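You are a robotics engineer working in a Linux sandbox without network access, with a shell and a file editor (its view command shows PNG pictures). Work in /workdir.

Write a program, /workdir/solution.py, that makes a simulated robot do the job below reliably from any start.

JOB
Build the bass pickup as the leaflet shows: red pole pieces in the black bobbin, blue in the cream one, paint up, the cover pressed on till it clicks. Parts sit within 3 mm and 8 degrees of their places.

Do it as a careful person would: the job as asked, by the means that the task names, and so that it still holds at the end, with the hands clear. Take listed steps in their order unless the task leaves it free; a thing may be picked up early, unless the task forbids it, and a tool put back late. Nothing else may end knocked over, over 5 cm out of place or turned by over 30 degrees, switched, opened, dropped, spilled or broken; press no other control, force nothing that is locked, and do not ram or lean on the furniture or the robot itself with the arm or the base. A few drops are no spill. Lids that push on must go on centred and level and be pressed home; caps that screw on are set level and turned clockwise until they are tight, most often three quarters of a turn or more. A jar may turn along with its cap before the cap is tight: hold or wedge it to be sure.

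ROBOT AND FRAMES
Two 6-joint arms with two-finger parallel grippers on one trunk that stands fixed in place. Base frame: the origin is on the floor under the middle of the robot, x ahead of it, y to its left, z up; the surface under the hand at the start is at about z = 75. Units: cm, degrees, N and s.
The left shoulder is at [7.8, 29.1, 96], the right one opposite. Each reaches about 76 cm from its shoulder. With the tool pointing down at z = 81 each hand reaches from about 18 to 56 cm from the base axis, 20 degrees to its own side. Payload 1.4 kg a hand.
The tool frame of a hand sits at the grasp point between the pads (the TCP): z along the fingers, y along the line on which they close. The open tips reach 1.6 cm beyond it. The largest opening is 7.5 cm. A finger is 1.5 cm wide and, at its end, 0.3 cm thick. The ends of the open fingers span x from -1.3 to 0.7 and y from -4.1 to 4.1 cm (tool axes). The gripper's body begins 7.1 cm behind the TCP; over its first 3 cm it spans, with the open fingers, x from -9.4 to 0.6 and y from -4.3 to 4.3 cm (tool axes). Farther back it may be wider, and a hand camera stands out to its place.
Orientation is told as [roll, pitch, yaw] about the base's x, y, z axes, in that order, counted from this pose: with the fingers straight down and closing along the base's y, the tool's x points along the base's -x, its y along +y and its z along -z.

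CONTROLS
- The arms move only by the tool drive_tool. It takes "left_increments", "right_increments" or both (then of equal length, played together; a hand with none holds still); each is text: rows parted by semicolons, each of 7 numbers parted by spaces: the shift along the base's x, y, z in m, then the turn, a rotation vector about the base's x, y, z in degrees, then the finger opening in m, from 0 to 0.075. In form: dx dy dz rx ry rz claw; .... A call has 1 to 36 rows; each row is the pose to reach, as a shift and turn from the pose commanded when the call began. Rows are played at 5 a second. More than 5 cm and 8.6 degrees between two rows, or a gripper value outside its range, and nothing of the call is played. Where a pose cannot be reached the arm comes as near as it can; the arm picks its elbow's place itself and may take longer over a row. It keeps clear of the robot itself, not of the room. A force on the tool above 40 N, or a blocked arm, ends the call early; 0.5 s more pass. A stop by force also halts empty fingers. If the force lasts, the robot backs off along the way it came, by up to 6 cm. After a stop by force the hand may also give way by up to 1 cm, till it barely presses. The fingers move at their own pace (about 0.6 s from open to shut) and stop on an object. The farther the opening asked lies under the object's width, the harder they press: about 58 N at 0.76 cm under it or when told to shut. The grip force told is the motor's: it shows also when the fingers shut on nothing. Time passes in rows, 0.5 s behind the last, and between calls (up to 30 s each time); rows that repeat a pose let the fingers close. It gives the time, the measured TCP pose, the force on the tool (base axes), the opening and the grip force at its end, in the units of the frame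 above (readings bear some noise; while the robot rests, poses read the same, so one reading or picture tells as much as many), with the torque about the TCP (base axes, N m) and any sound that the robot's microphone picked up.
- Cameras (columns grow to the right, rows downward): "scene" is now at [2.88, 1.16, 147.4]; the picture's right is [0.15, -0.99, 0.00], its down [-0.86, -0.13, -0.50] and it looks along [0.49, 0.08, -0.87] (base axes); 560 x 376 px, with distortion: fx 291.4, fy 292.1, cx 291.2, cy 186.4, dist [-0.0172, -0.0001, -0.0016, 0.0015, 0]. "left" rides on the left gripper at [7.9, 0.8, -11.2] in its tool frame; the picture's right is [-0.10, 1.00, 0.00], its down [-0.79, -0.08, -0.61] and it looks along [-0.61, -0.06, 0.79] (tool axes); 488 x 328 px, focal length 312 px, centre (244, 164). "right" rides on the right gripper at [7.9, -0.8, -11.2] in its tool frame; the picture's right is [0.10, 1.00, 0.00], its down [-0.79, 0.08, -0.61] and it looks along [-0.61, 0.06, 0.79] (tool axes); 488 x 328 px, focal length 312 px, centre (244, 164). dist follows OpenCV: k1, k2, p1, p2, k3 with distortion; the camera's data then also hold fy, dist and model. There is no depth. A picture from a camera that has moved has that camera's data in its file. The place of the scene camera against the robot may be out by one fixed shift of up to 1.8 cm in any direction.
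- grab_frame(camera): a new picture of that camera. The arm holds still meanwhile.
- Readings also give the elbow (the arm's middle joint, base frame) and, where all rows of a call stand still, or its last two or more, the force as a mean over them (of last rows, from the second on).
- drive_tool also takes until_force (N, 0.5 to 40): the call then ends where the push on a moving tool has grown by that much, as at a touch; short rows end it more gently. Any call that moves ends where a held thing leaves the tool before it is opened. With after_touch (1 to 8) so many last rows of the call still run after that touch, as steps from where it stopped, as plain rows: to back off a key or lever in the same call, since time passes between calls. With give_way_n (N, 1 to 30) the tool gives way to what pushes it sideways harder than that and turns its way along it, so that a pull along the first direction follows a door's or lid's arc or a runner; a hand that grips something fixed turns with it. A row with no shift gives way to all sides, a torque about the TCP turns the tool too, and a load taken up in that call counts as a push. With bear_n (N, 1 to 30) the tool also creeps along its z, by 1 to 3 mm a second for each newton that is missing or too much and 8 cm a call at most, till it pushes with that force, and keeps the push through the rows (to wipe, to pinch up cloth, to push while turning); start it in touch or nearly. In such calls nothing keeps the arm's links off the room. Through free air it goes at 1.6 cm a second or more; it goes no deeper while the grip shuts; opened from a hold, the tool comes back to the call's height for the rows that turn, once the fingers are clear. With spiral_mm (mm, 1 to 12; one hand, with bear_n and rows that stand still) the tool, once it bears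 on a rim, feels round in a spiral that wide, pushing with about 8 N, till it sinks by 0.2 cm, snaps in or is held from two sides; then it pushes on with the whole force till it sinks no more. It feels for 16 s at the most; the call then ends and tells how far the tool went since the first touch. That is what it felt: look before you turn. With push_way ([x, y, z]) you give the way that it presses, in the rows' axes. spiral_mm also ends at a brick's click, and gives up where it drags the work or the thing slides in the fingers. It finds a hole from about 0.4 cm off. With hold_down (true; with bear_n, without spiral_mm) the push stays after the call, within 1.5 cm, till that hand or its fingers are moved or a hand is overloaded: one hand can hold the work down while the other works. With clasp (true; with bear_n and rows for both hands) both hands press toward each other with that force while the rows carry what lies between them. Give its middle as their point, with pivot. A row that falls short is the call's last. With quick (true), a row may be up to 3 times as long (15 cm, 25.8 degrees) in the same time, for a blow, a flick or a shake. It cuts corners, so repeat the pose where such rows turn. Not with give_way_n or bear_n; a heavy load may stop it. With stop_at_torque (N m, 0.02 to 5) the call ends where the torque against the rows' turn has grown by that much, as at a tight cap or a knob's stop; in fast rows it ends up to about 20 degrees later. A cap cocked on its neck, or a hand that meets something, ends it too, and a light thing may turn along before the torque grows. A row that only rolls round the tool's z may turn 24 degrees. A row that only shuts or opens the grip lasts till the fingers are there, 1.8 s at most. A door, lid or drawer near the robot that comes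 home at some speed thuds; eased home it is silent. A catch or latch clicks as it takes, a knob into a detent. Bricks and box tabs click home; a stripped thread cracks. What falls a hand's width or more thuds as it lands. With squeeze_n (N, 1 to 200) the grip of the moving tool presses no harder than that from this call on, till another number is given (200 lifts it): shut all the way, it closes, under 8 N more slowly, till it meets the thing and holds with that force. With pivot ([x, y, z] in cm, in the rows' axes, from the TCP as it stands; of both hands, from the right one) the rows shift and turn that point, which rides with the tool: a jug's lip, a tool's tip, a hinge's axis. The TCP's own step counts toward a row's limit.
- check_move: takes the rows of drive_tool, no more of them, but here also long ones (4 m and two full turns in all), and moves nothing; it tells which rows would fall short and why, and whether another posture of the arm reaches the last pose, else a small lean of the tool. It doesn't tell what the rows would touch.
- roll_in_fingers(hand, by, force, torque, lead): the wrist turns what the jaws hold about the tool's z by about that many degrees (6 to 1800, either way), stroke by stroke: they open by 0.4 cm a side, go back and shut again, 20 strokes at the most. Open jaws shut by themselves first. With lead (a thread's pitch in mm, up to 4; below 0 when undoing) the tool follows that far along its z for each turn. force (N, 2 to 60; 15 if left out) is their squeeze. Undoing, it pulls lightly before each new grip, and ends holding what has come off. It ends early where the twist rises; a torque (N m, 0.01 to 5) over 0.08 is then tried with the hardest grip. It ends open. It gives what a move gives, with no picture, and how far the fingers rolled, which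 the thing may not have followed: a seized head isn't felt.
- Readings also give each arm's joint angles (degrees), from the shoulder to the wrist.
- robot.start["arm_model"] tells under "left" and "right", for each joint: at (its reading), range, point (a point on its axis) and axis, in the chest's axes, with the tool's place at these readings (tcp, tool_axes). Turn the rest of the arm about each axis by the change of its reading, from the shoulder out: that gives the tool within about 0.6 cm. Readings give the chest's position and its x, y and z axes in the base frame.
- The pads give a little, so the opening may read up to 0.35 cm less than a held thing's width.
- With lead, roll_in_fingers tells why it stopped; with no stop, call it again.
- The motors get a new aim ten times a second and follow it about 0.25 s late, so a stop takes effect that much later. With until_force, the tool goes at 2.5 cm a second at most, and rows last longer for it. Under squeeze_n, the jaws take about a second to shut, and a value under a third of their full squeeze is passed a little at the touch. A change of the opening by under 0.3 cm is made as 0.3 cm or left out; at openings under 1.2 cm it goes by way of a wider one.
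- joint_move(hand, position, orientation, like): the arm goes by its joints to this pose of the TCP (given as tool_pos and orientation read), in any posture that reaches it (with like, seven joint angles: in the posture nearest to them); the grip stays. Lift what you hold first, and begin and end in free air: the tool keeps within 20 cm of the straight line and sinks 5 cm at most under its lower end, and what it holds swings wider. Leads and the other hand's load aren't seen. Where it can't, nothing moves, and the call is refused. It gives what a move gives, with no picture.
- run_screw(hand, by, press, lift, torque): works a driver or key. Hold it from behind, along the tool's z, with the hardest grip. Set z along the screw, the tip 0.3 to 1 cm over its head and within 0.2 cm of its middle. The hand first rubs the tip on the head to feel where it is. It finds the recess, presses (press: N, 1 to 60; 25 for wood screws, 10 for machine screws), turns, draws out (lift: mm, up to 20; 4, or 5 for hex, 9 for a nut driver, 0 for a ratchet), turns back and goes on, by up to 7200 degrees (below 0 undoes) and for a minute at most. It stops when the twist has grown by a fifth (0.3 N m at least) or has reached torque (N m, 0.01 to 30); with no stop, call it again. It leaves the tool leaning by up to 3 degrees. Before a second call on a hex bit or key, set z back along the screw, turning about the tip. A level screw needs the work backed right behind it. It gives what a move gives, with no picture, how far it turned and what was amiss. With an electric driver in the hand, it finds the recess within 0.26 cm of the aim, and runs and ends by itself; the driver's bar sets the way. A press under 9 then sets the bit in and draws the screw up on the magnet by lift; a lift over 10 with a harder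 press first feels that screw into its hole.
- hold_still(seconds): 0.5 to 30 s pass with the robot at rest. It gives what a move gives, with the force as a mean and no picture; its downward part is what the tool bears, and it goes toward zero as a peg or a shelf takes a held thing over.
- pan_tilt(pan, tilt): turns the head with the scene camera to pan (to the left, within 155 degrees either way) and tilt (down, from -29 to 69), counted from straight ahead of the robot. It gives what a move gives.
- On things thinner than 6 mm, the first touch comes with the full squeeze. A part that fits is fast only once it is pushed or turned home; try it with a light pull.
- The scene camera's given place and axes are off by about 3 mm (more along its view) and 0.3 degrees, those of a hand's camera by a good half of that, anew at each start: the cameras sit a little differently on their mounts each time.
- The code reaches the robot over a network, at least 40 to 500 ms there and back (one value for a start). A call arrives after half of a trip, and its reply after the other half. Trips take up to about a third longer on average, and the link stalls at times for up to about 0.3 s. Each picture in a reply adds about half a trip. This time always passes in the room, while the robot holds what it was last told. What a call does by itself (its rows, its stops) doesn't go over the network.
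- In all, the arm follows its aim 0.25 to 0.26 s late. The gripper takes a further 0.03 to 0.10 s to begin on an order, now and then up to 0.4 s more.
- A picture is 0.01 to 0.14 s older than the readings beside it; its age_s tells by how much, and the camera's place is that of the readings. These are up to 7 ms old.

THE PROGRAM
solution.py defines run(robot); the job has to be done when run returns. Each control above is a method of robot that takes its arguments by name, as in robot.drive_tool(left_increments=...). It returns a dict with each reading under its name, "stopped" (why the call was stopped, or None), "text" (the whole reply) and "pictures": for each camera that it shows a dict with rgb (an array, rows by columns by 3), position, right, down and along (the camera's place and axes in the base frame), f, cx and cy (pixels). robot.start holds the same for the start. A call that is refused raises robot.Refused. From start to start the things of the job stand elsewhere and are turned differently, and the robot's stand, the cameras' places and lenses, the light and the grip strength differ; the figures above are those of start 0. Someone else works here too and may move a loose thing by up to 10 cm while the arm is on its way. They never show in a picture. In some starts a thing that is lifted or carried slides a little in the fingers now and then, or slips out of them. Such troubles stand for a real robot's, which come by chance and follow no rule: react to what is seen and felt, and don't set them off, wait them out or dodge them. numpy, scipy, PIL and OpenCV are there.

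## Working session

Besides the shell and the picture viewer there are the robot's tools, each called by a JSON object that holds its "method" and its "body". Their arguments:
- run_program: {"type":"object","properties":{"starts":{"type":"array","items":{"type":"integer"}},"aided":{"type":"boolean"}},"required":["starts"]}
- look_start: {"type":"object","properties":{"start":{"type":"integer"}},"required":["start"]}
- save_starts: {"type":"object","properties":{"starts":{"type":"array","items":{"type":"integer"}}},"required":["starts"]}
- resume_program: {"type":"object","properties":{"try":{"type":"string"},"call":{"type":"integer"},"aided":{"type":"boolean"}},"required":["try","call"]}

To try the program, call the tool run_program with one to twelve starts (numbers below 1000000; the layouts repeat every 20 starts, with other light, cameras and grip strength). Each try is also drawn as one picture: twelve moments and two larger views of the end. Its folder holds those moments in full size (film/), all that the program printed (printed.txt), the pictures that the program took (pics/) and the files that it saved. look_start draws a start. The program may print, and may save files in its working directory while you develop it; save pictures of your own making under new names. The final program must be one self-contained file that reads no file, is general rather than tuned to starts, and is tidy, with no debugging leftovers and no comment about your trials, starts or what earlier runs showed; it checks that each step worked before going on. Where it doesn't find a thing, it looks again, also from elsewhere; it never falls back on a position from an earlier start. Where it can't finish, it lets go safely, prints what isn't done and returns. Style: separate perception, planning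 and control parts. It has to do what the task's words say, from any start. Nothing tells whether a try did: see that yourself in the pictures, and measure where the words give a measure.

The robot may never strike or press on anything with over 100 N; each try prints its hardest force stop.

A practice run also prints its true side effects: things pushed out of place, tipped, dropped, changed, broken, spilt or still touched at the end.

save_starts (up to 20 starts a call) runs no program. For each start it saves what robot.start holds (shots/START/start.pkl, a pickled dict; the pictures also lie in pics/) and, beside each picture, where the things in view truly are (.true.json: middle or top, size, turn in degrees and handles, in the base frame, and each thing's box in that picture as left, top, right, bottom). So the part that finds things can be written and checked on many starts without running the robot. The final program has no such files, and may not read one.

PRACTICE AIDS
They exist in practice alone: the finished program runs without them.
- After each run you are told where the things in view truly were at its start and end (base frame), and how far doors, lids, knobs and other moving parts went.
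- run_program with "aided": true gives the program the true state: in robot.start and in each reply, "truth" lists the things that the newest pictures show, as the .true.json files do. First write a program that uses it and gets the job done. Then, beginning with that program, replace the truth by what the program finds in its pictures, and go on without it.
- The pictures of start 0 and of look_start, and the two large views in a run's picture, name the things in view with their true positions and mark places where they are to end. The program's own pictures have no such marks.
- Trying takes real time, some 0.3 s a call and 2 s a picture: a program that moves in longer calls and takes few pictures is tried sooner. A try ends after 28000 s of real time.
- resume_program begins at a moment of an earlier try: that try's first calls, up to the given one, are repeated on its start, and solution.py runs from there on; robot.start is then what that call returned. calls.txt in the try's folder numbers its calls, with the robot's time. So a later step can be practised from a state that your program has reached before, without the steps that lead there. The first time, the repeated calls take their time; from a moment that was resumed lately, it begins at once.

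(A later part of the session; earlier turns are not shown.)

View /workdir/tmp/a.png

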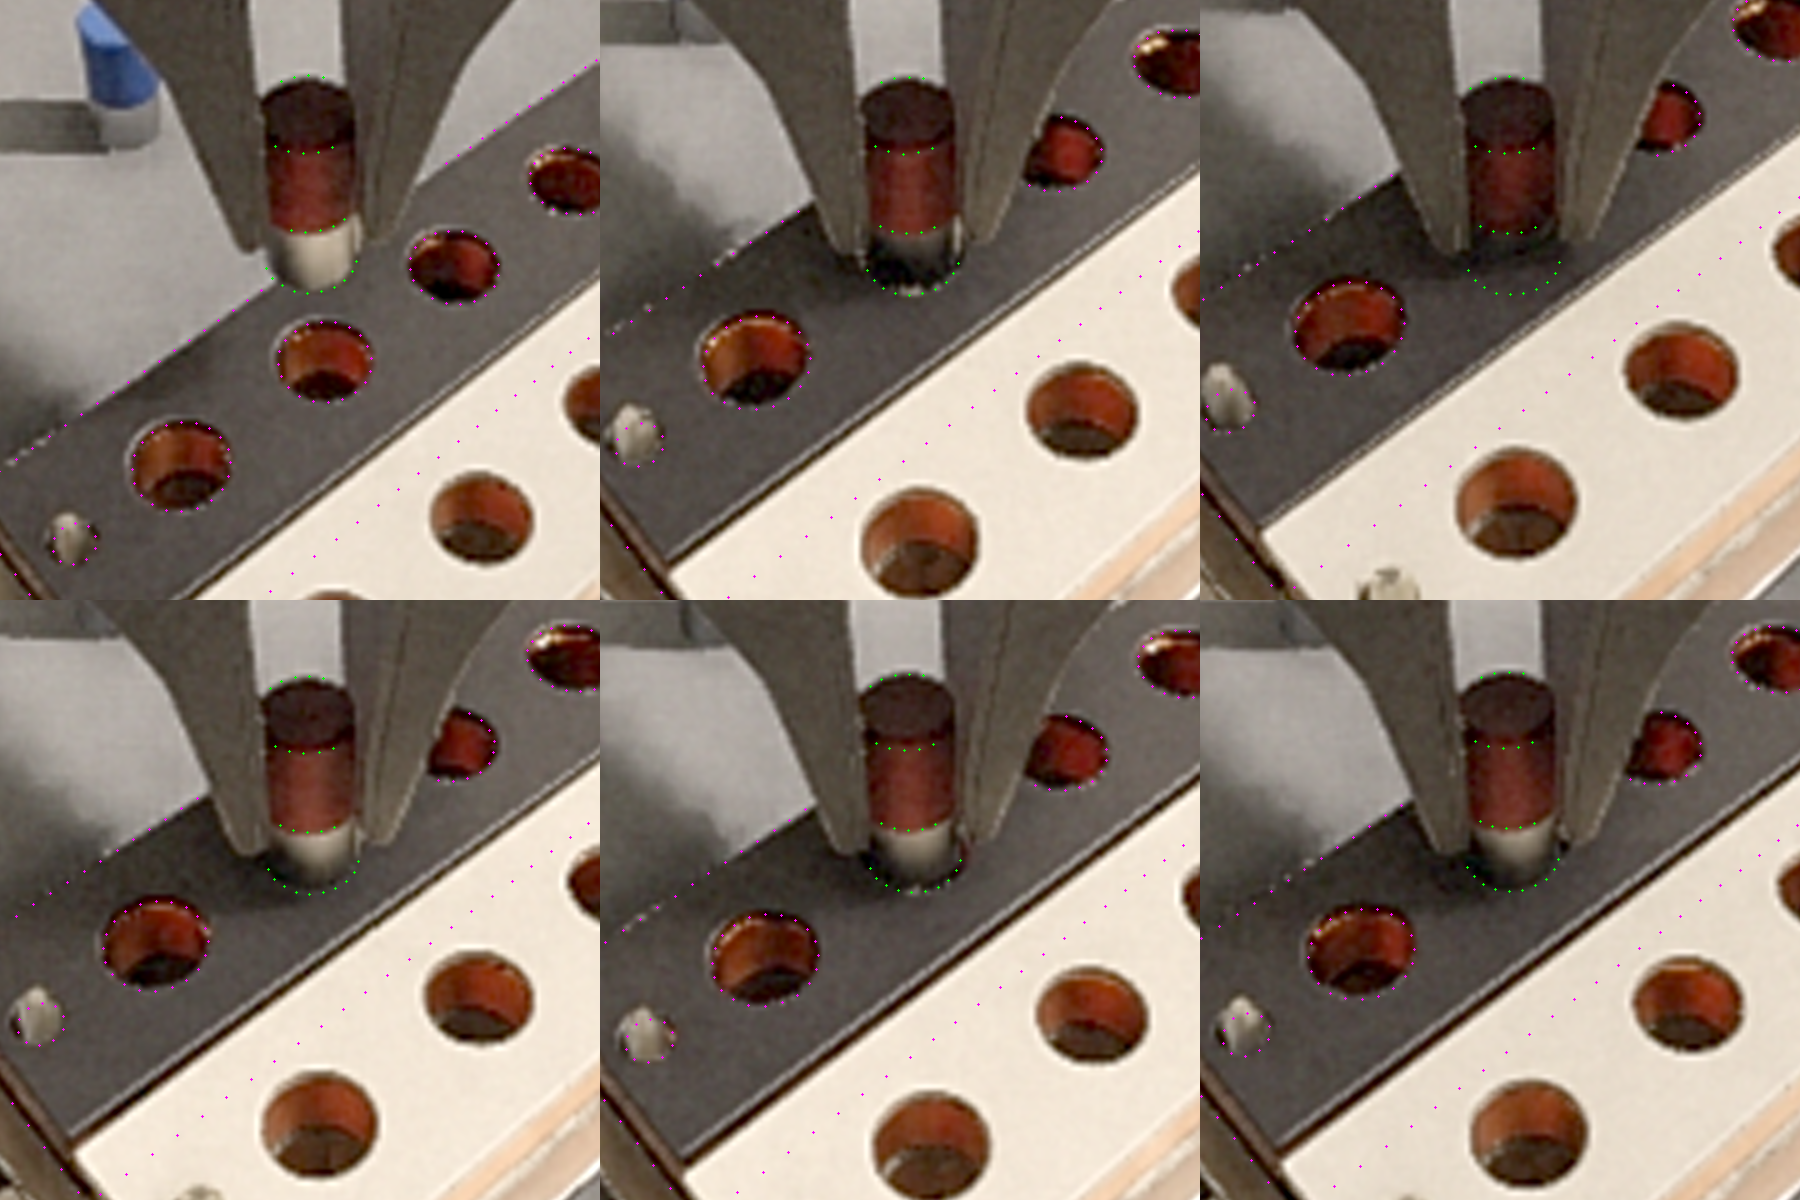

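```bash
cd /workdir && ls src dev tmp runs && wc -l src/* dev/* && cat src/a_geometry.py src/b_shapes.py
```

```text
dev:
build.sh
bundle.py
core.py
e1.py
e2.py
e2lib.py
e3.py
e4.py
fitdev.py
rec.py
replay.py
x1.py
x2.py
x3.py
x4.py
xlib.py

runs:
002_start1
003_start10
004_start10
005_start10
006_start10
007_start10
008_start10
009_start0
009_start15
010_start10
011_start10
012_start10
013_start10
014_start10

src:
a_geometry.py
b_shapes.py
c_vision.py
d_calibration.py
f_planning.py
g_control.py
h_skills.py

tmp:
V007.pkl
_all.py
_replay.py
a.png
an1.py
an2.py
b.png
b1.py
b2.py
b3.py
b4.py
c.png
cal.py
cal007.pkl
cal2.py
crop.py
fing.py
fing2.py
fing3.py
kin.py
med_left.png
med_right.png
mos.py
mos0.png
mos1.png
mos2.png
mos3.png
pics.py
pose007.pkl
r1.py
rect.py
showlog.py
t1.pkl
t1.py
t2.py
tile.py
  143 src/a_geometry.py
  132 src/b_shapes.py
  216 src/c_vision.py
  176 src/d_calibration.py
  140 src/f_planning.py
  116 src/g_control.py
   99 src/h_skills.py
    3 dev/build.sh
   31 dev/bundle.py
   35 dev/core.py
   13 dev/e1.py
   27 dev/e2.py
  132 dev/e2lib.py
   36 dev/e3.py
    5 dev/e4.py
   50 dev/fitdev.py
   46 dev/rec.py
   22 dev/replay.py
   12 dev/x1.py
   18 dev/x2.py
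   50 dev/x3.py
   19 dev/x4.py
   71 dev/xlib.py
 1592 total
import copy

import cv2
import numpy as np
from scipy.spatial.transform import Rotation

# ======================================================================================
# Geometry
# ======================================================================================

EX, EY, EZ = np.eye(3)
TOOL_DOWN = np.diag([-1.0, 1.0, -1.0])


def unit(v):
    return np.asarray(v, float) / np.linalg.norm(v)


def turn(vector):
    """Rotation matrix of a rotation vector (radians)."""
    return cv2.Rodrigues(np.asarray(vector, float))[0]


def turn_of(matrix):
    """Rotation vector (radians) of a rotation matrix."""
    return Rotation.from_matrix(matrix).as_rotvec()


def about(axis, degrees):
    return turn(np.asarray(axis) * np.radians(degrees))


def angle_between(a, b):
    return np.degrees(np.arccos(np.clip(unit(a) @ unit(b), -1, 1)))


def turn_onto(a, b):
    """The smallest rotation that takes direction a to direction b."""
    axis = np.cross(unit(a), unit(b))
    size = np.linalg.norm(axis)
    if size < 1e-9:
        return np.eye(3) if np.dot(a, b) > 0 else about(unit(np.cross(a, [0.3, 0.5, 0.8])), 180)
    return about(axis / size, angle_between(a, b))


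def tool_axes(yaw=0.0, pitch=0.0, roll=0.0):
    """Axes of a downward tool; with a negative pitch the fingers lean away from the camera."""
    return about(EZ, yaw) @ about(EY, pitch) @ about(EX, roll) @ TOOL_DOWN


class Pose:
    """A rigid placement: axes R and origin p."""

    def __init__(self, R=None, p=(0, 0, 0)):
        self.R = np.eye(3) if R is None else R
        self.p = np.asarray(p, float)

    def __call__(self, points):
        return np.asarray(points, float) @ self.R.T + self.p

    def __matmul__(self, other):
        return Pose(self.R @ other.R, self(other.p))

    @property
    def inv(self):
        return Pose(self.R.T, -self.p @ self.R)

    def shifted(self, shift):
        return Pose(self.R, self.p + shift)

    def nudged(self, twist):
        """Shifted by twist[:3] and turned about its own origin by twist[3:] (outer axes)."""
        return Pose(turn(twist[3:]) @ self.R, self.p + twist[:3])

    def twist_to(self, other):
        return np.r_[other.p - self.p, turn_of(other.R @ self.R.T)]


def box_corners(low, high):
    return np.array([[x, y, z] for x in (low[0], high[0]) for y in (low[1], high[1])
                     for z in (low[2], high[2])], float)


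class Chain:
    """Kinematics of one arm, from the robot's own arm model."""

    MOVING = [0, 1, 3, 4, 5, 6]
    STRAIGHT_ELBOW = np.radians(13.8)

    def __init__(self, start, side):
        model = start["arm_model"][side]
        chest = np.asarray(start["chest position"], float)
        self.q0 = np.radians(model["at"])[self.MOVING]
        self.low, self.high = np.radians(model["range"])[self.MOVING].T
        self.low[2] = self.STRAIGHT_ELBOW
        self.points = np.array(model["point"])[self.MOVING] + chest
        self.axes = np.array([unit(a) for a in np.array(model["axis"])[self.MOVING]])
        axes = Rotation.from_matrix(np.transpose(model["tool_axes"])).as_matrix()
        self.tool0 = Pose(axes, model["tcp"] + chest)

    def frames(self, q):
        """The tool's pose, and a point on and the direction of each joint's axis."""
        link, points, axes = Pose(), [], []
        for point, axis, change in zip(self.points, self.axes, q - self.q0):
            points.append(link(point))
            axes.append(link.R @ axis)
            R = turn(axis * change)
            link = link @ Pose(R, point - R @ point)
        return link @ self.tool0, np.array(points), np.array(axes)

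    def pose(self, q):
        return self.frames(q)[0]

    def jacobian(self, q):
        tool, points, axes = self.frames(q)
        return tool, np.vstack([np.cross(axes, tool.p - points).T, axes.T])

    def solve(self, goal, seed=None):
        """Joint angles that put the tool at goal, or None."""
        q = self.seed(goal) if seed is None else np.array(seed)
        scale = np.array([1, 1, 1, 20, 20, 20.0])
        for _ in range(25):
            tool, J = self.jacobian(q)
            error = tool.twist_to(goal) * scale
            size = np.linalg.norm(error)
            if size < 1e-3:
                return q
            J = J * scale[:, None]
            step = np.linalg.solve(J.T @ J + min(1.0, size) * np.eye(6), J.T @ error)
            q = q + step * min(1.0, 0.5 / np.abs(step).max())
            q[2] = max(q[2], self.STRAIGHT_ELBOW + 0.03)
        return None

    def seed(self, goal):
        reach = goal.p - self.points[0]
        azimuth = np.arctan2(reach[1], reach[0]) * self.axes[0][2]
        return np.r_[azimuth, np.radians([35, 80, 60, 90, 0])]

    def margin(self, q):
        """Degrees to the nearest end of a joint's range."""
        return np.degrees(min((q - self.low).min(), (self.high - q).min()))


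# ======================================================================================
# Shapes of the parts (cm). A part's origin is the middle of its top face, its y runs
# along its length; the board's origin is on its top face, under the baseplate's middle.
# ======================================================================================

class Edges:
    """Sample points on edges, each with its direction. An edge of a wall also has the wall's
    outward direction and `drop`, the wall's height: positive at its top, negative at its foot."""

    def __init__(self, points, tangents, outward=0.0, drop=0.0):
        self.points = np.asarray(points, float)
        self.tangents = np.broadcast_to(tangents, self.points.shape)
        self.outward = np.broadcast_to(outward, self.points.shape)
        self.drop = np.broadcast_to(drop, len(self.points))

    def __len__(self):
        return len(self.points)

    def __add__(self, other):
        return Edges(*(np.concatenate(pair) for pair in zip(self.fields(), other.fields())))

    def __radd__(self, zero):
        return self

    def __getitem__(self, keep):
        return Edges(*(field[keep] for field in self.fields()))

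    def fields(self):
        return self.points, self.tangents, self.outward, self.drop


def line(a, b, spacing, outward=0.0, drop=0.0):
    a, b = np.asarray(a, float), np.asarray(b, float)
    count = max(1, int(round(np.linalg.norm(b - a) / spacing)))
    along = (np.arange(count)[:, None] + 0.5) / count
    return Edges(a + along * (b - a), unit(b - a), outward, drop)


def rectangle(middle, half, spacing, drop):
    corners = [np.add(middle, [sx * half[0], sy * half[1], 0])
               for sx, sy in ((1, -1), (1, 1), (-1, 1), (-1, -1))]
    return sum(line(a, b, spacing, np.cross(unit(b - a), EZ), drop)
               for a, b in zip(corners, corners[1:] + corners[:1]))


def slab(top, half, spacing, height):
    """The upper and lower edges of a block."""
    return rectangle(top, half, spacing, height) + rectangle(top - height * EZ, half, spacing, -height)


def circle(middle, radius, count):
    angle = np.arange(count) * 2 * np.pi / count
    radial = np.c_[np.cos(angle), np.sin(angle), np.zeros(count)]
    return Edges(np.add(middle, radius * radial), np.cross(EZ, radial))


TABLE_Z = 75.0
BOARD_HALF, BOARD_THICK = (10.5, 26.0), 1.0
RACK_AT = [(-5.8, 16.5), (-5.8, -16.5)]
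RACK_HALF, RACK_TOP, RACK_PITCH, RACK_BORE = (1.1, 6.8), 0.8, 3.6, 0.48
PLATE_HALF, PLATE_TOP, TAB_HALF, TAB_END = (2.7, 5.0), 0.3, 0.7, 6.4
PIN_X, PIN_Y, PIN_TOP = 1.2, 4.15, 1.8
BOBBIN_HALF, BOBBIN_HIGH, FLANGE = (1.15, 4.6), 1.2, 0.15
BORE_Y, BORE_RADIUS, PIN_HOLE_RADIUS = 1.9 * np.array([-1.5, -0.5, 0.5, 1.5]), 0.5, 0.215
COVER_HALF, COVER_HIGH, COVER_BORE = (2.6, 4.85), 2.1, 0.55
POLE_RADIUS, POLE_LONG, PAINT_LONG = 0.47, 2.1, 1.13


def board_edges():
    edges = slab((0, 0, 0), BOARD_HALF, 0.8, BOARD_THICK)
    for x, y in RACK_AT:
        edges += slab((x, y, RACK_TOP), RACK_HALF, 0.5, RACK_TOP)
        for k in (-1.5, -0.5, 0.5, 1.5):
            edges += circle((x, y + k * RACK_PITCH, RACK_TOP), RACK_BORE, 8)
    return edges


def plate_edges():
    plate, tabs = (rectangle((0, 0, PLATE_TOP), half, 0.2, 0) + rectangle((0, 0, 0), half, 0.4, -PLATE_TOP)
                   for half in (PLATE_HALF, (TAB_HALF, TAB_END)))
    return (plate[np.abs(plate.points[:, 0]) > TAB_HALF + 0.1]
            + tabs[np.abs(tabs.points[:, 1]) > PLATE_HALF[1] + 0.15])


def bobbin_edges():
    edges = slab((0, 0, 0), BOBBIN_HALF, 0.2, FLANGE)
    edges += rectangle((0, 0, -BOBBIN_HIGH), BOBBIN_HALF, 0.3, -BOBBIN_HIGH)
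    edges += sum(circle((0, y, 0), BORE_RADIUS, 20) for y in BORE_Y)
    return edges + sum(circle((0, y, 0), PIN_HOLE_RADIUS, 10) for y in (-PIN_Y, PIN_Y))


def cover_edges():
    edges = slab((0, 0, 0), COVER_HALF, 0.25, COVER_HIGH)
    return edges + sum(circle((x, y, 0), COVER_BORE, 14) for x in (-PIN_X, PIN_X) for y in BORE_Y)


def pole_edges(eye):
    """The outline of a pole piece as seen from a point in its own frame."""
    bearing = np.arctan2(eye[1], eye[0])
    half = np.arccos(min(1.0, POLE_RADIUS / max(np.hypot(*eye[:2]), 1e-6)))
    edges = 0
    for depth, whole in ((0, eye[2] > 0), (PAINT_LONG, False), (POLE_LONG, eye[2] < -POLE_LONG)):
        rim = circle((0, 0, -depth), POLE_RADIUS, 22)
        edges += rim[whole | (rim.points[:, :2] @ unit(eye[:2]) > 0.1)]
    for angle in (bearing - half, bearing + half):
        top = POLE_RADIUS * np.array([np.cos(angle), np.sin(angle), 0])
        edges += line(top - 0.05 * EZ, top - (POLE_LONG - 0.05) * EZ, 0.15)
    return edges


PLATE_EDGES, BOBBIN_EDGES, COVER_EDGES = plate_edges(), bobbin_edges(), cover_edges()
BOARD_EDGES = board_edges() + PLATE_EDGES

# One finger in the tool frame, with y counted outward from its gripping face.
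TIP = np.array([0.1, 0.0, 1.6])
FINGER = dict(near=(0.62, 0.0, 1.6), near_out=(0.62, 0.26, 1.6), far=(-0.45, 0.0, 1.6),
              knee=(0.62, 0.74, -1.07), shoulder=(0.62, 2.09, -4.3), heel=(-4.9, 0.18, -3.5),
              root=(0.62, 2.7, -5.4), root_top=(0.62, 2.7, -7.1), back=(-8.5, 0.3, -7.1))
CAMERA_AT = {"left": (7.88, 0.77, -11.24), "right": (7.88, -0.77, -11.24)}


def finger_points(names, sign, opening):
    return np.array([FINGER[n] for n in names]) * [1, sign, 1] + [0, sign * opening / 2, 0]


def finger_edges(opening):
    pairs = [("near", "near_out", 0.09), ("near_out", "knee", 0.2), ("knee", "shoulder", 0.3),
             ("near", "far", 0.3), ("far", "heel", 0.6)]
    return sum(line(*finger_points(pair[:2], sign, opening), pair[2])
               for sign in (1, -1) for pair in pairs)
```

```bash
cd /workdir && cat src/c_vision.py src/d_calibration.py
```

```text
# ======================================================================================
# Perception: pictures and edge fitting
# ======================================================================================

def camera_pose(data):
    axes = np.column_stack([data["right"], data["down"], data["along"]])
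    return Pose(Rotation.from_matrix(axes).as_matrix(), data["position"])


def sample(image, pixels):
    """Bilinear values of an image at pixels (..., 2)."""
    flat = np.asarray(pixels, np.float32).reshape(-1, pixels.shape[-2], 2)
    values = cv2.remap(image, flat[..., 0], flat[..., 1], cv2.INTER_LINEAR)
    return values.reshape(pixels.shape[:-1] + image.shape[2:])


def white_balance(rgb):
    """Channel gains that make the commonest colour of the lighter pixels grey."""
    colours = rgb[::4, ::4].reshape(-1, 3) + 1
    light = colours[(colours.mean(1) > np.median(colours.mean(1))) & (colours.max(1) < 250)]
    if len(light) < 50:
        return np.ones(3, np.float32)
    return np.median(light.mean(1, keepdims=True) / light, 0)


DIRECTIONS = 12


class Picture:
    """A hand camera's picture. `camera` is the best estimate of where it was taken from."""

    def __init__(self, data):
        self.rgb = np.asarray(data["rgb"], np.float32)
        self.focal = data["f"]
        self.centre = np.array([data["cx"], data["cy"]]) - 0.5
        self.camera = camera_pose(data)
        self.smooth = cv2.GaussianBlur(self.rgb, (0, 0), 0.7)
        self.slopes = [cv2.Sobel(self.smooth, cv2.CV_32F, *d, scale=1 / 8) for d in ((1, 0), (0, 1))]
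        self.level = cv2.GaussianBlur(self.rgb.mean(2), (0, 0), 2.0) + 25
        self.clear = np.zeros(self.rgb.shape[:2], np.uint8)
        self.clear[3:-3, 3:-3] = 1
        self.balanced = self.smooth * white_balance(self.smooth)
        self.maps = []

    def pixels(self, points):
        """Pixels of points given in the camera's frame."""
        return points[..., :2] / np.maximum(points[..., 2:], 0.5) * self.focal + self.centre

    def project(self, points):
        return self.pixels(self.camera.inv(points))

    def rays(self, pixels):
        flat = (np.asarray(pixels, float) - self.centre) / self.focal
        return np.concatenate([flat, np.ones(flat.shape[:-1] + (1,))], -1) @ self.camera.R.T

    def on_level(self, pixels, z):
        """Where the rays through pixels meet the level plane at height z."""
        rays = self.rays(pixels)
        return self.camera.p + rays * (z - self.camera.p[2]) / np.minimum(rays[..., 2:], -0.02)

    def without(self, solids, margin=2):
        """A copy in which convex solids (points in the camera's frame) are masked out."""
        masked = copy.copy(self)
        masked.clear = self.clear.copy()
        for solid in solids:
            if solid[:, 2].min() > 1.0:
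                hull = cv2.convexHull(np.round(self.pixels(solid)).astype(np.int32))
                cv2.fillConvexPoly(masked.clear, hull, 0)
                if margin:
                    cv2.polylines(masked.clear, [hull], True, 0, 2 * margin)
        return masked

    def shows(self, pixels):
        """Which pixels lie inside the picture and are not masked."""
        rows, cols = self.clear.shape
        at = np.round(pixels).astype(int)
        return self.clear[np.clip(at[..., 1], 0, rows - 1), np.clip(at[..., 0], 0, cols - 1)] > 0

    def layout(self, edges, seen, border=0):
        """Pixels and normals of edges whose frame is at `seen` in the camera's, and which of
        them are in view and not blurred into the foot of their wall."""
        points = seen(edges.points)
        pixels = self.pixels(points)
        along = self.pixels(points + 0.01 * edges.tangents @ seen.R.T) - pixels
        normals = along[:, ::-1] * [1, -1] / (np.linalg.norm(along, axis=1)[:, None] + 1e-9)
        below = self.pixels(points - edges.drop[:, None] * seen.R[:, 2]) - pixels
        wall = np.abs((below * normals).sum(1))
        facing = (edges.outward @ seen.R.T * points).sum(1) < 0
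        distinct = np.where(facing, (wall > 2.2) | (edges.drop == 0), edges.drop >= 0)
        inside = (np.abs(pixels - self.centre) < self.centre + border).all(1) if border else self.shows(pixels)
        return pixels, normals, distinct & inside & (points[:, 2] > 2)

    def contrast(self, pixels, normals):
        """Colour slope across edges, and the share of it that runs along them."""
        gx, gy = (sample(s, pixels) for s in self.slopes)
        across = gx * normals[..., :1] + gy * normals[..., 1:]
        along = gy * normals[..., :1] - gx * normals[..., 1:]
        return np.sqrt((across ** 2).mean(-1)), np.sqrt((along ** 2).mean(-1))

    def find_edges(self, pixels, normals, reach):
        """Offsets along the normals of the three clearest edges within reach (nan if none)."""
        steps = np.arange(-reach - 1, reach + 1.01, 0.5)
        probes = pixels[:, None] + steps[None, :, None] * normals[:, None]
        across, along = self.contrast(probes, normals[:, None])
        left, mid, right = across[:, :-2], across[:, 1:-1], across[:, 2:]
        strength = (across / np.maximum(sample(self.level, probes), 1))[:, 1:-1]
        peak = (mid > left) & (mid >= right) & (mid > 1.3 * along[:, 1:-1]) & (strength > 0.018)
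        strength = np.where(peak & self.shows(probes[:, 1:-1]), strength, 0)
        strength[strength < 0.3 * strength.max(1, keepdims=True)] = 0
        best = np.argsort(-strength, 1)[:, :3]
        offsets = steps[1:-1] + 0.25 * (left - right) / np.minimum(left - 2 * mid + right, -1e-6)
        offsets[strength == 0] = np.nan
        return np.take_along_axis(offsets, best, 1)

    def edge_maps(self):
        """For each of the edge directions, how near each pixel is to a clear edge (0 to 1)."""
        if not self.maps:
            gx, gy = self.slopes
            xx, xy, yy = (gx * gx).mean(2), (gx * gy).mean(2), (gy * gy).mean(2)
            size = np.sqrt(xx + yy)
            ridge = size > 0.75 * cv2.dilate(size, np.ones((3, 3)))
            strength = np.clip((size / self.level - 0.008) / 0.025, 0, 1) * ridge
            direction = np.arctan2(2 * xy, xx - yy)
            for k in range(DIRECTIONS):
                agreement = np.clip((np.cos(direction - 2 * np.pi * k / DIRECTIONS) - 0.6) / 0.3, 0, 1)
                near = cv2.dilate(strength * agreement, np.ones((3, 3)))
                self.maps.append(cv2.GaussianBlur(near, (0, 0), 0.8))
        return np.where(self.clear > 0, np.array(self.maps) - 0.35, 0)

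    def support(self, maps, pixels, normals):
        """How much speaks for edges at pixels (..., n, 2) with these normals."""
        bins = np.round(np.arctan2(normals[..., 1], normals[..., 0]) / np.pi * DIRECTIONS).astype(int)
        at = np.round(pixels).astype(int)
        return maps[bins % DIRECTIONS, np.clip(at[..., 1], 0, maps.shape[1] - 1),
                    np.clip(at[..., 0], 0, maps.shape[2] - 1)].sum(-1)


class Fit:
    """Result of an edge fit: parameters, their information, and how well the edges matched."""

    def __init__(self, x, information, matched, shown):
        self.x, self.information, self.matched, self.shown = x, information, matched, shown
        self.share = matched / max(shown, 1)


EDGE_NOISE = 1.0


def fit_edges(views, information, reaches, guess=None):
    """Finds the parameters x (prior: zero, with the given information) that lay edges on what
    pictures show. Each view is (picture, edges, place): place(x) gives the pose of the edges'
    frame in the camera's. The search narrows through the reaches (pixels)."""
    x = np.zeros(len(information)) if guess is None else guess
    total, matched, shown = information, 0, 0
    for reach in reaches:
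        rows, offsets = [], []
        for picture, edges, place in views:
            seen = place(x)
            pixels, normals, usable = picture.layout(edges, seen)
            if not usable.any():
                continue
            points, pixels, normals = edges.points[usable], pixels[usable], normals[usable]
            offsets.append(picture.find_edges(pixels, normals, reach))
            moved = [picture.pixels(place(x + 1e-4 * e)(points)) for e in np.eye(len(x))]
            rows.append((((np.array(moved) - pixels) * normals).sum(2) / 1e-4).T)
        if not rows:
            break
        J, offsets = np.vstack(rows), np.nan_to_num(np.vstack(offsets), nan=1e3)
        step = np.zeros(len(x))
        for width in np.geomspace(reach, max(0.7, reach / 4), 5):
            gaps = offsets - (J @ step)[:, None]
            gap = np.take_along_axis(gaps, np.abs(gaps).argmin(1)[:, None], 1)[:, 0]
            weight = 1 / (1 + (gap / width) ** 2) ** 2 / EDGE_NOISE ** 2
            total = information + J.T @ (J * weight[:, None])
            step += np.linalg.solve(total, J.T @ (weight * gap) - information @ (x + step))
        x = x + step
        matched, shown = int((np.abs(gap) < 0.9).sum()), len(gap)
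    return Fit(x, total, matched, shown)


def search_edges(view, information, count=3):
    """The best few distinct parameter guesses within the prior's reach, for one view."""
    picture, edges, place = view
    zero = np.zeros(len(information))
    pixels, normals, usable = picture.layout(edges, place(zero), border=30)
    if usable.sum() < 6:
        return [zero]
    keep = np.flatnonzero(usable)[::1 + usable.sum() // 220]
    points, pixels, normals = edges.points[keep], pixels[keep], normals[keep]
    root = np.linalg.cholesky(np.linalg.inv(information))
    flows = np.array([picture.pixels(place(1e-3 * column)(points)) - pixels for column in root.T]) / 1e-3
    basis, sizes, _ = np.linalg.svd(flows.reshape(len(zero), -1) / np.sqrt(len(keep)), full_matrices=False)
    basis, sizes = basis[:, :4], sizes[:4] + 1e-6
    step = 2.0
    while np.prod(2 * np.round(3.3 * sizes / step) + 1) > 30000:
        step *= 1.1
    ranges = [np.arange(-n, n + 1) * step / size for size, n in zip(sizes, np.round(3.3 * sizes / step))]
    grid = np.stack(np.meshgrid(*ranges), -1).reshape(-1, len(sizes))
    grid = grid[(grid ** 2).sum(1) < 15]
    flows = (basis.T @ flows.reshape(len(zero), -1)).astype(np.float32)
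    moved = (grid.astype(np.float32) @ flows).reshape(len(grid), -1, 2) + pixels.astype(np.float32)
    scores = picture.support(picture.edge_maps(), moved, normals) - 0.5 * (grid ** 2).sum(1)
    guesses = []
    while len(guesses) < count and scores.max() > -1e6:
        best = grid[scores.argmax()]
        guesses.append(root @ basis @ best)
        scores[np.linalg.norm((grid - best) * sizes, axis=1) < 2 * step] = -1e9
    return guesses


def track_edges(view, information):
    """The best fit of one view anywhere within the prior's reach."""
    fits = [fit_edges([view], information, (4, 3, 2), guess) for guess in search_edges(view, information)]
    return max(fits, key=lambda fit: fit.matched - 0.35 * fit.shown - 0.5 * fit.x @ information @ fit.x)


# ======================================================================================
# Perception: where the hands truly are
# ======================================================================================

SIDES = ("left", "right")


class ArmModel:
    """Turns an arm's readings into the true pose of its hand and camera.

    Its 12 parameters are six joint offsets, the sag of three joints under gravity, and a turn
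    of the camera on its mount. The camera's place on the hand is measured from the fingers."""

    SPREAD = np.radians([1.0, 1.5, 1.5, 2.0, 2.0, 2.0, 1.0, 1.0, 1.0, 0.2, 0.2, 0.2])
    PLAY = np.radians([0.2, 0.12, 0.12, 0.2, 0.2, 0.2])

    def __init__(self, start, side):
        self.side = side
        self.chain = Chain(start, side)
        self.read_mount = self.chain.tool0.inv @ camera_pose(start["pictures"][side])
        self.mount = Pose(self.read_mount.R, CAMERA_AT[side])
        self.params = np.zeros(len(self.SPREAD))

    def loads(self, q):
        """Gravity's lever on the three joints that carry the arm, each about 1 at full stretch."""
        tool, points, axes = self.chain.frames(q)
        masses = np.array([(points[1] + points[2]) / 2, (points[2] + points[3]) / 2,
                           (points[4] + tool.p) / 2])
        levers = [np.cross(masses[j - 1:] - points[j], -EZ).sum(0) @ axes[j] for j in (1, 2, 3)]
        return np.array(levers) / [100, 40, 10]

    def errors(self, loads, params=None):
        params = self.params if params is None else params
        return params[:6] + np.r_[0, loads * params[6:9], 0, 0]

    def camera_on_hand(self, params=None):
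        """The mount, turned about the finger tips so that these keep their place in the picture."""
        R = turn((self.params if params is None else params)[9:])
        return Pose(R, TIP - R @ TIP) @ self.mount

    def hand(self, q, play=0.0):
        """True pose of the hand at joint readings q."""
        return self.chain.pose(q + self.errors(self.loads(q)) + play)

    def readings_for(self, goal, seed=None, play=0.0):
        """Joint readings at which the hand truly is at goal, or None."""
        q = self.chain.solve(goal, seed)
        return None if q is None else q - self.errors(self.loads(q)) - play

    def fingers(self, opening):
        """The fingers and the gripper's body as convex solids in the camera's frame."""
        groups = [("near", "near_out", "far", "knee", "heel", "back"),
                  ("knee", "shoulder", "root", "root_top", "heel", "back")]
        solids = [finger_points(g, sign, opening) for g in groups for sign in (1, -1)]
        solids.append(box_corners((-1.0, -7.5, -8.0), (0.8, 7.5, -5.6)))
        return [self.mount.inv(solid) for solid in solids]

    def measure_mount(self, pictures, opening):
        """Finds the camera's place on the hand from the outline of the open fingers."""
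        edges = finger_edges(opening)
        views = [(p, edges, lambda x: self.mount.shifted(x).inv) for p in pictures]
        fit = fit_edges(views, np.eye(3) / 0.3 ** 2, (12, 6, 3, 2))
        self.mount = self.mount.shifted(fit.x)
        return fit


class Calibration:
    """Kalman filter over both arms' parameters and the board's place (x, y, z, yaw), fed by the
    edges of the board, its racks and the baseplate in each picture."""

    def __init__(self, start):
        self.arms = {side: ArmModel(start, side) for side in SIDES}
        self.state = np.zeros(28)
        self.state[26] = TABLE_Z + BOARD_THICK
        spread = np.r_[ArmModel.SPREAD, ArmModel.SPREAD, 30, 30, 0.3, 0.3]
        self.covariance = np.diag(spread ** 2)

    @staticmethod
    def board_at(state):
        return Pose(turn(EZ * state[-1]), state[-4:-1])

    @property
    def board(self):
        return self.board_at(self.state)

    @staticmethod
    def indices(side):
        return np.r_[12 * SIDES.index(side) + np.arange(12), 24:28]

    def prior(self, side):
        """Information on one arm's parameters, the board's place and the play of the joints."""
        own = self.indices(side)
        information = np.diag(np.r_[np.zeros(16), ArmModel.PLAY ** -2])
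        information[:16, :16] = np.linalg.inv(self.covariance[np.ix_(own, own)])
        return information

    def viewer(self, side, q):
        """The board as the camera sees it, as a function of changes to what prior() covers."""
        arm, base = self.arms[side], self.state[self.indices(side)]
        loads = arm.loads(q)

        def place(x):
            state = base + x[:16]
            hand = arm.chain.pose(q + arm.errors(loads, state[:12]) + x[16:])
            return (hand @ arm.camera_on_hand(state[:12])).inv @ self.board_at(state)
        return place

    def update(self, side, change, information):
        """Takes over the result of a fit that began from prior(side)."""
        own = self.indices(side)
        before = self.covariance[np.ix_(own, own)]
        gain = self.covariance[:, own] @ np.linalg.inv(before)
        self.state = self.state + gain @ change[:16]
        self.covariance = self.covariance - gain @ (before - np.linalg.inv(information)[:16, :16]) @ gain.T
        for name, arm in self.arms.items():
            arm.params = self.state[self.indices(name)[:12]]

    def match(self, side, picture, q, guess=None):
        """Fits the board's edges in a picture, beginning from a guess of the changes."""
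        place, prior = self.viewer(side, q), self.prior(side)
        if guess is None:
            return track_edges((picture, BOARD_EDGES, place), prior)
        return fit_edges([(picture, BOARD_EDGES, place)], prior, (10, 6, 3, 2, 2), guess)

    def observe(self, side, picture, q, guess=None):
        """Matches a picture, learns from it if the match is good, and gives the fit its camera."""
        fit, place = self.match(side, picture, q, guess), self.viewer(side, q)
        fit.good = fit.share > 0.6 and fit.matched >= 15
        fit.camera = place(fit.x * fit.good).inv
        if fit.share > 0.7 and fit.matched >= 60:
            self.update(side, fit.x, fit.information)
        return fit

    def guesses(self, side, picture, q):
        """Changes that would lay one of the model's racks on a wooden strip in the picture."""
        place, prior = self.viewer(side, q), self.prior(side)
        for outline in wooden_strips(picture):
            for x, y in RACK_AT:
                corners = np.array([[x + sx * RACK_HALF[0], y + sy * RACK_HALF[1], RACK_TOP]
                                    for sx, sy in STRIP_CORNERS])
                change = np.zeros(len(prior))
                change[12:14] = (picture.on_level(outline, self.board.p[2] + RACK_TOP)
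                                 - self.board(corners)).mean(0)[:2]
                for _ in range(4):
                    now = picture.pixels(place(change)(corners)).ravel()
                    J = np.array([picture.pixels(place(change + 1e-4 * e)(corners)).ravel() - now
                                  for e in np.eye(len(prior))]).T / 1e-4 / 2.5
                    change += np.linalg.solve(prior + J.T @ J,
                                              J.T @ (outline.ravel() - now) / 2.5 - prior @ change)
                if change @ prior @ change < 40:
                    yield change


STRIP_CORNERS = ((1, 1), (1, -1), (-1, -1), (-1, 1))


def wooden_strips(picture):
    """Pixel corners of yellow strips that have the size of a rack."""
    red, green, blue = np.moveaxis(picture.balanced, 2, 0)
    yellowness = (red - blue) / (red + 10) * (green > 0.6 * red) * (picture.clear > 0)
    level = TABLE_Z + BOARD_THICK + RACK_TOP
    found = []
    for threshold in (0.2, 0.28, 0.14, 0.38, 0.09):
        mask = cv2.morphologyEx((yellowness > threshold).astype(np.uint8), cv2.MORPH_OPEN, np.ones((5, 5)))
        for contour in cv2.findContours(mask, cv2.RETR_EXTERNAL, cv2.CHAIN_APPROX_NONE)[0]:
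            box = cv2.minAreaRect(picture.on_level(contour[:, 0], level)[:, :2].astype(np.float32))
            width, length = sorted(box[1])
            known = any(np.hypot(*np.subtract(box[0], middle)) < 1 for middle in found)
            if not known and abs(length / (2 * RACK_HALF[1]) - 1) < 0.15 and 1.7 < width < 3.6:
                corners = cv2.boxPoints(box)
                order = [np.argmax((corners - box[0]) @ [sx * 6, sy]) for sx, sy in STRIP_CORNERS]
                if len(set(order)) == 4:
                    found.append(box[0])
                    yield picture.project(np.c_[corners[order], np.full(4, level)])
```

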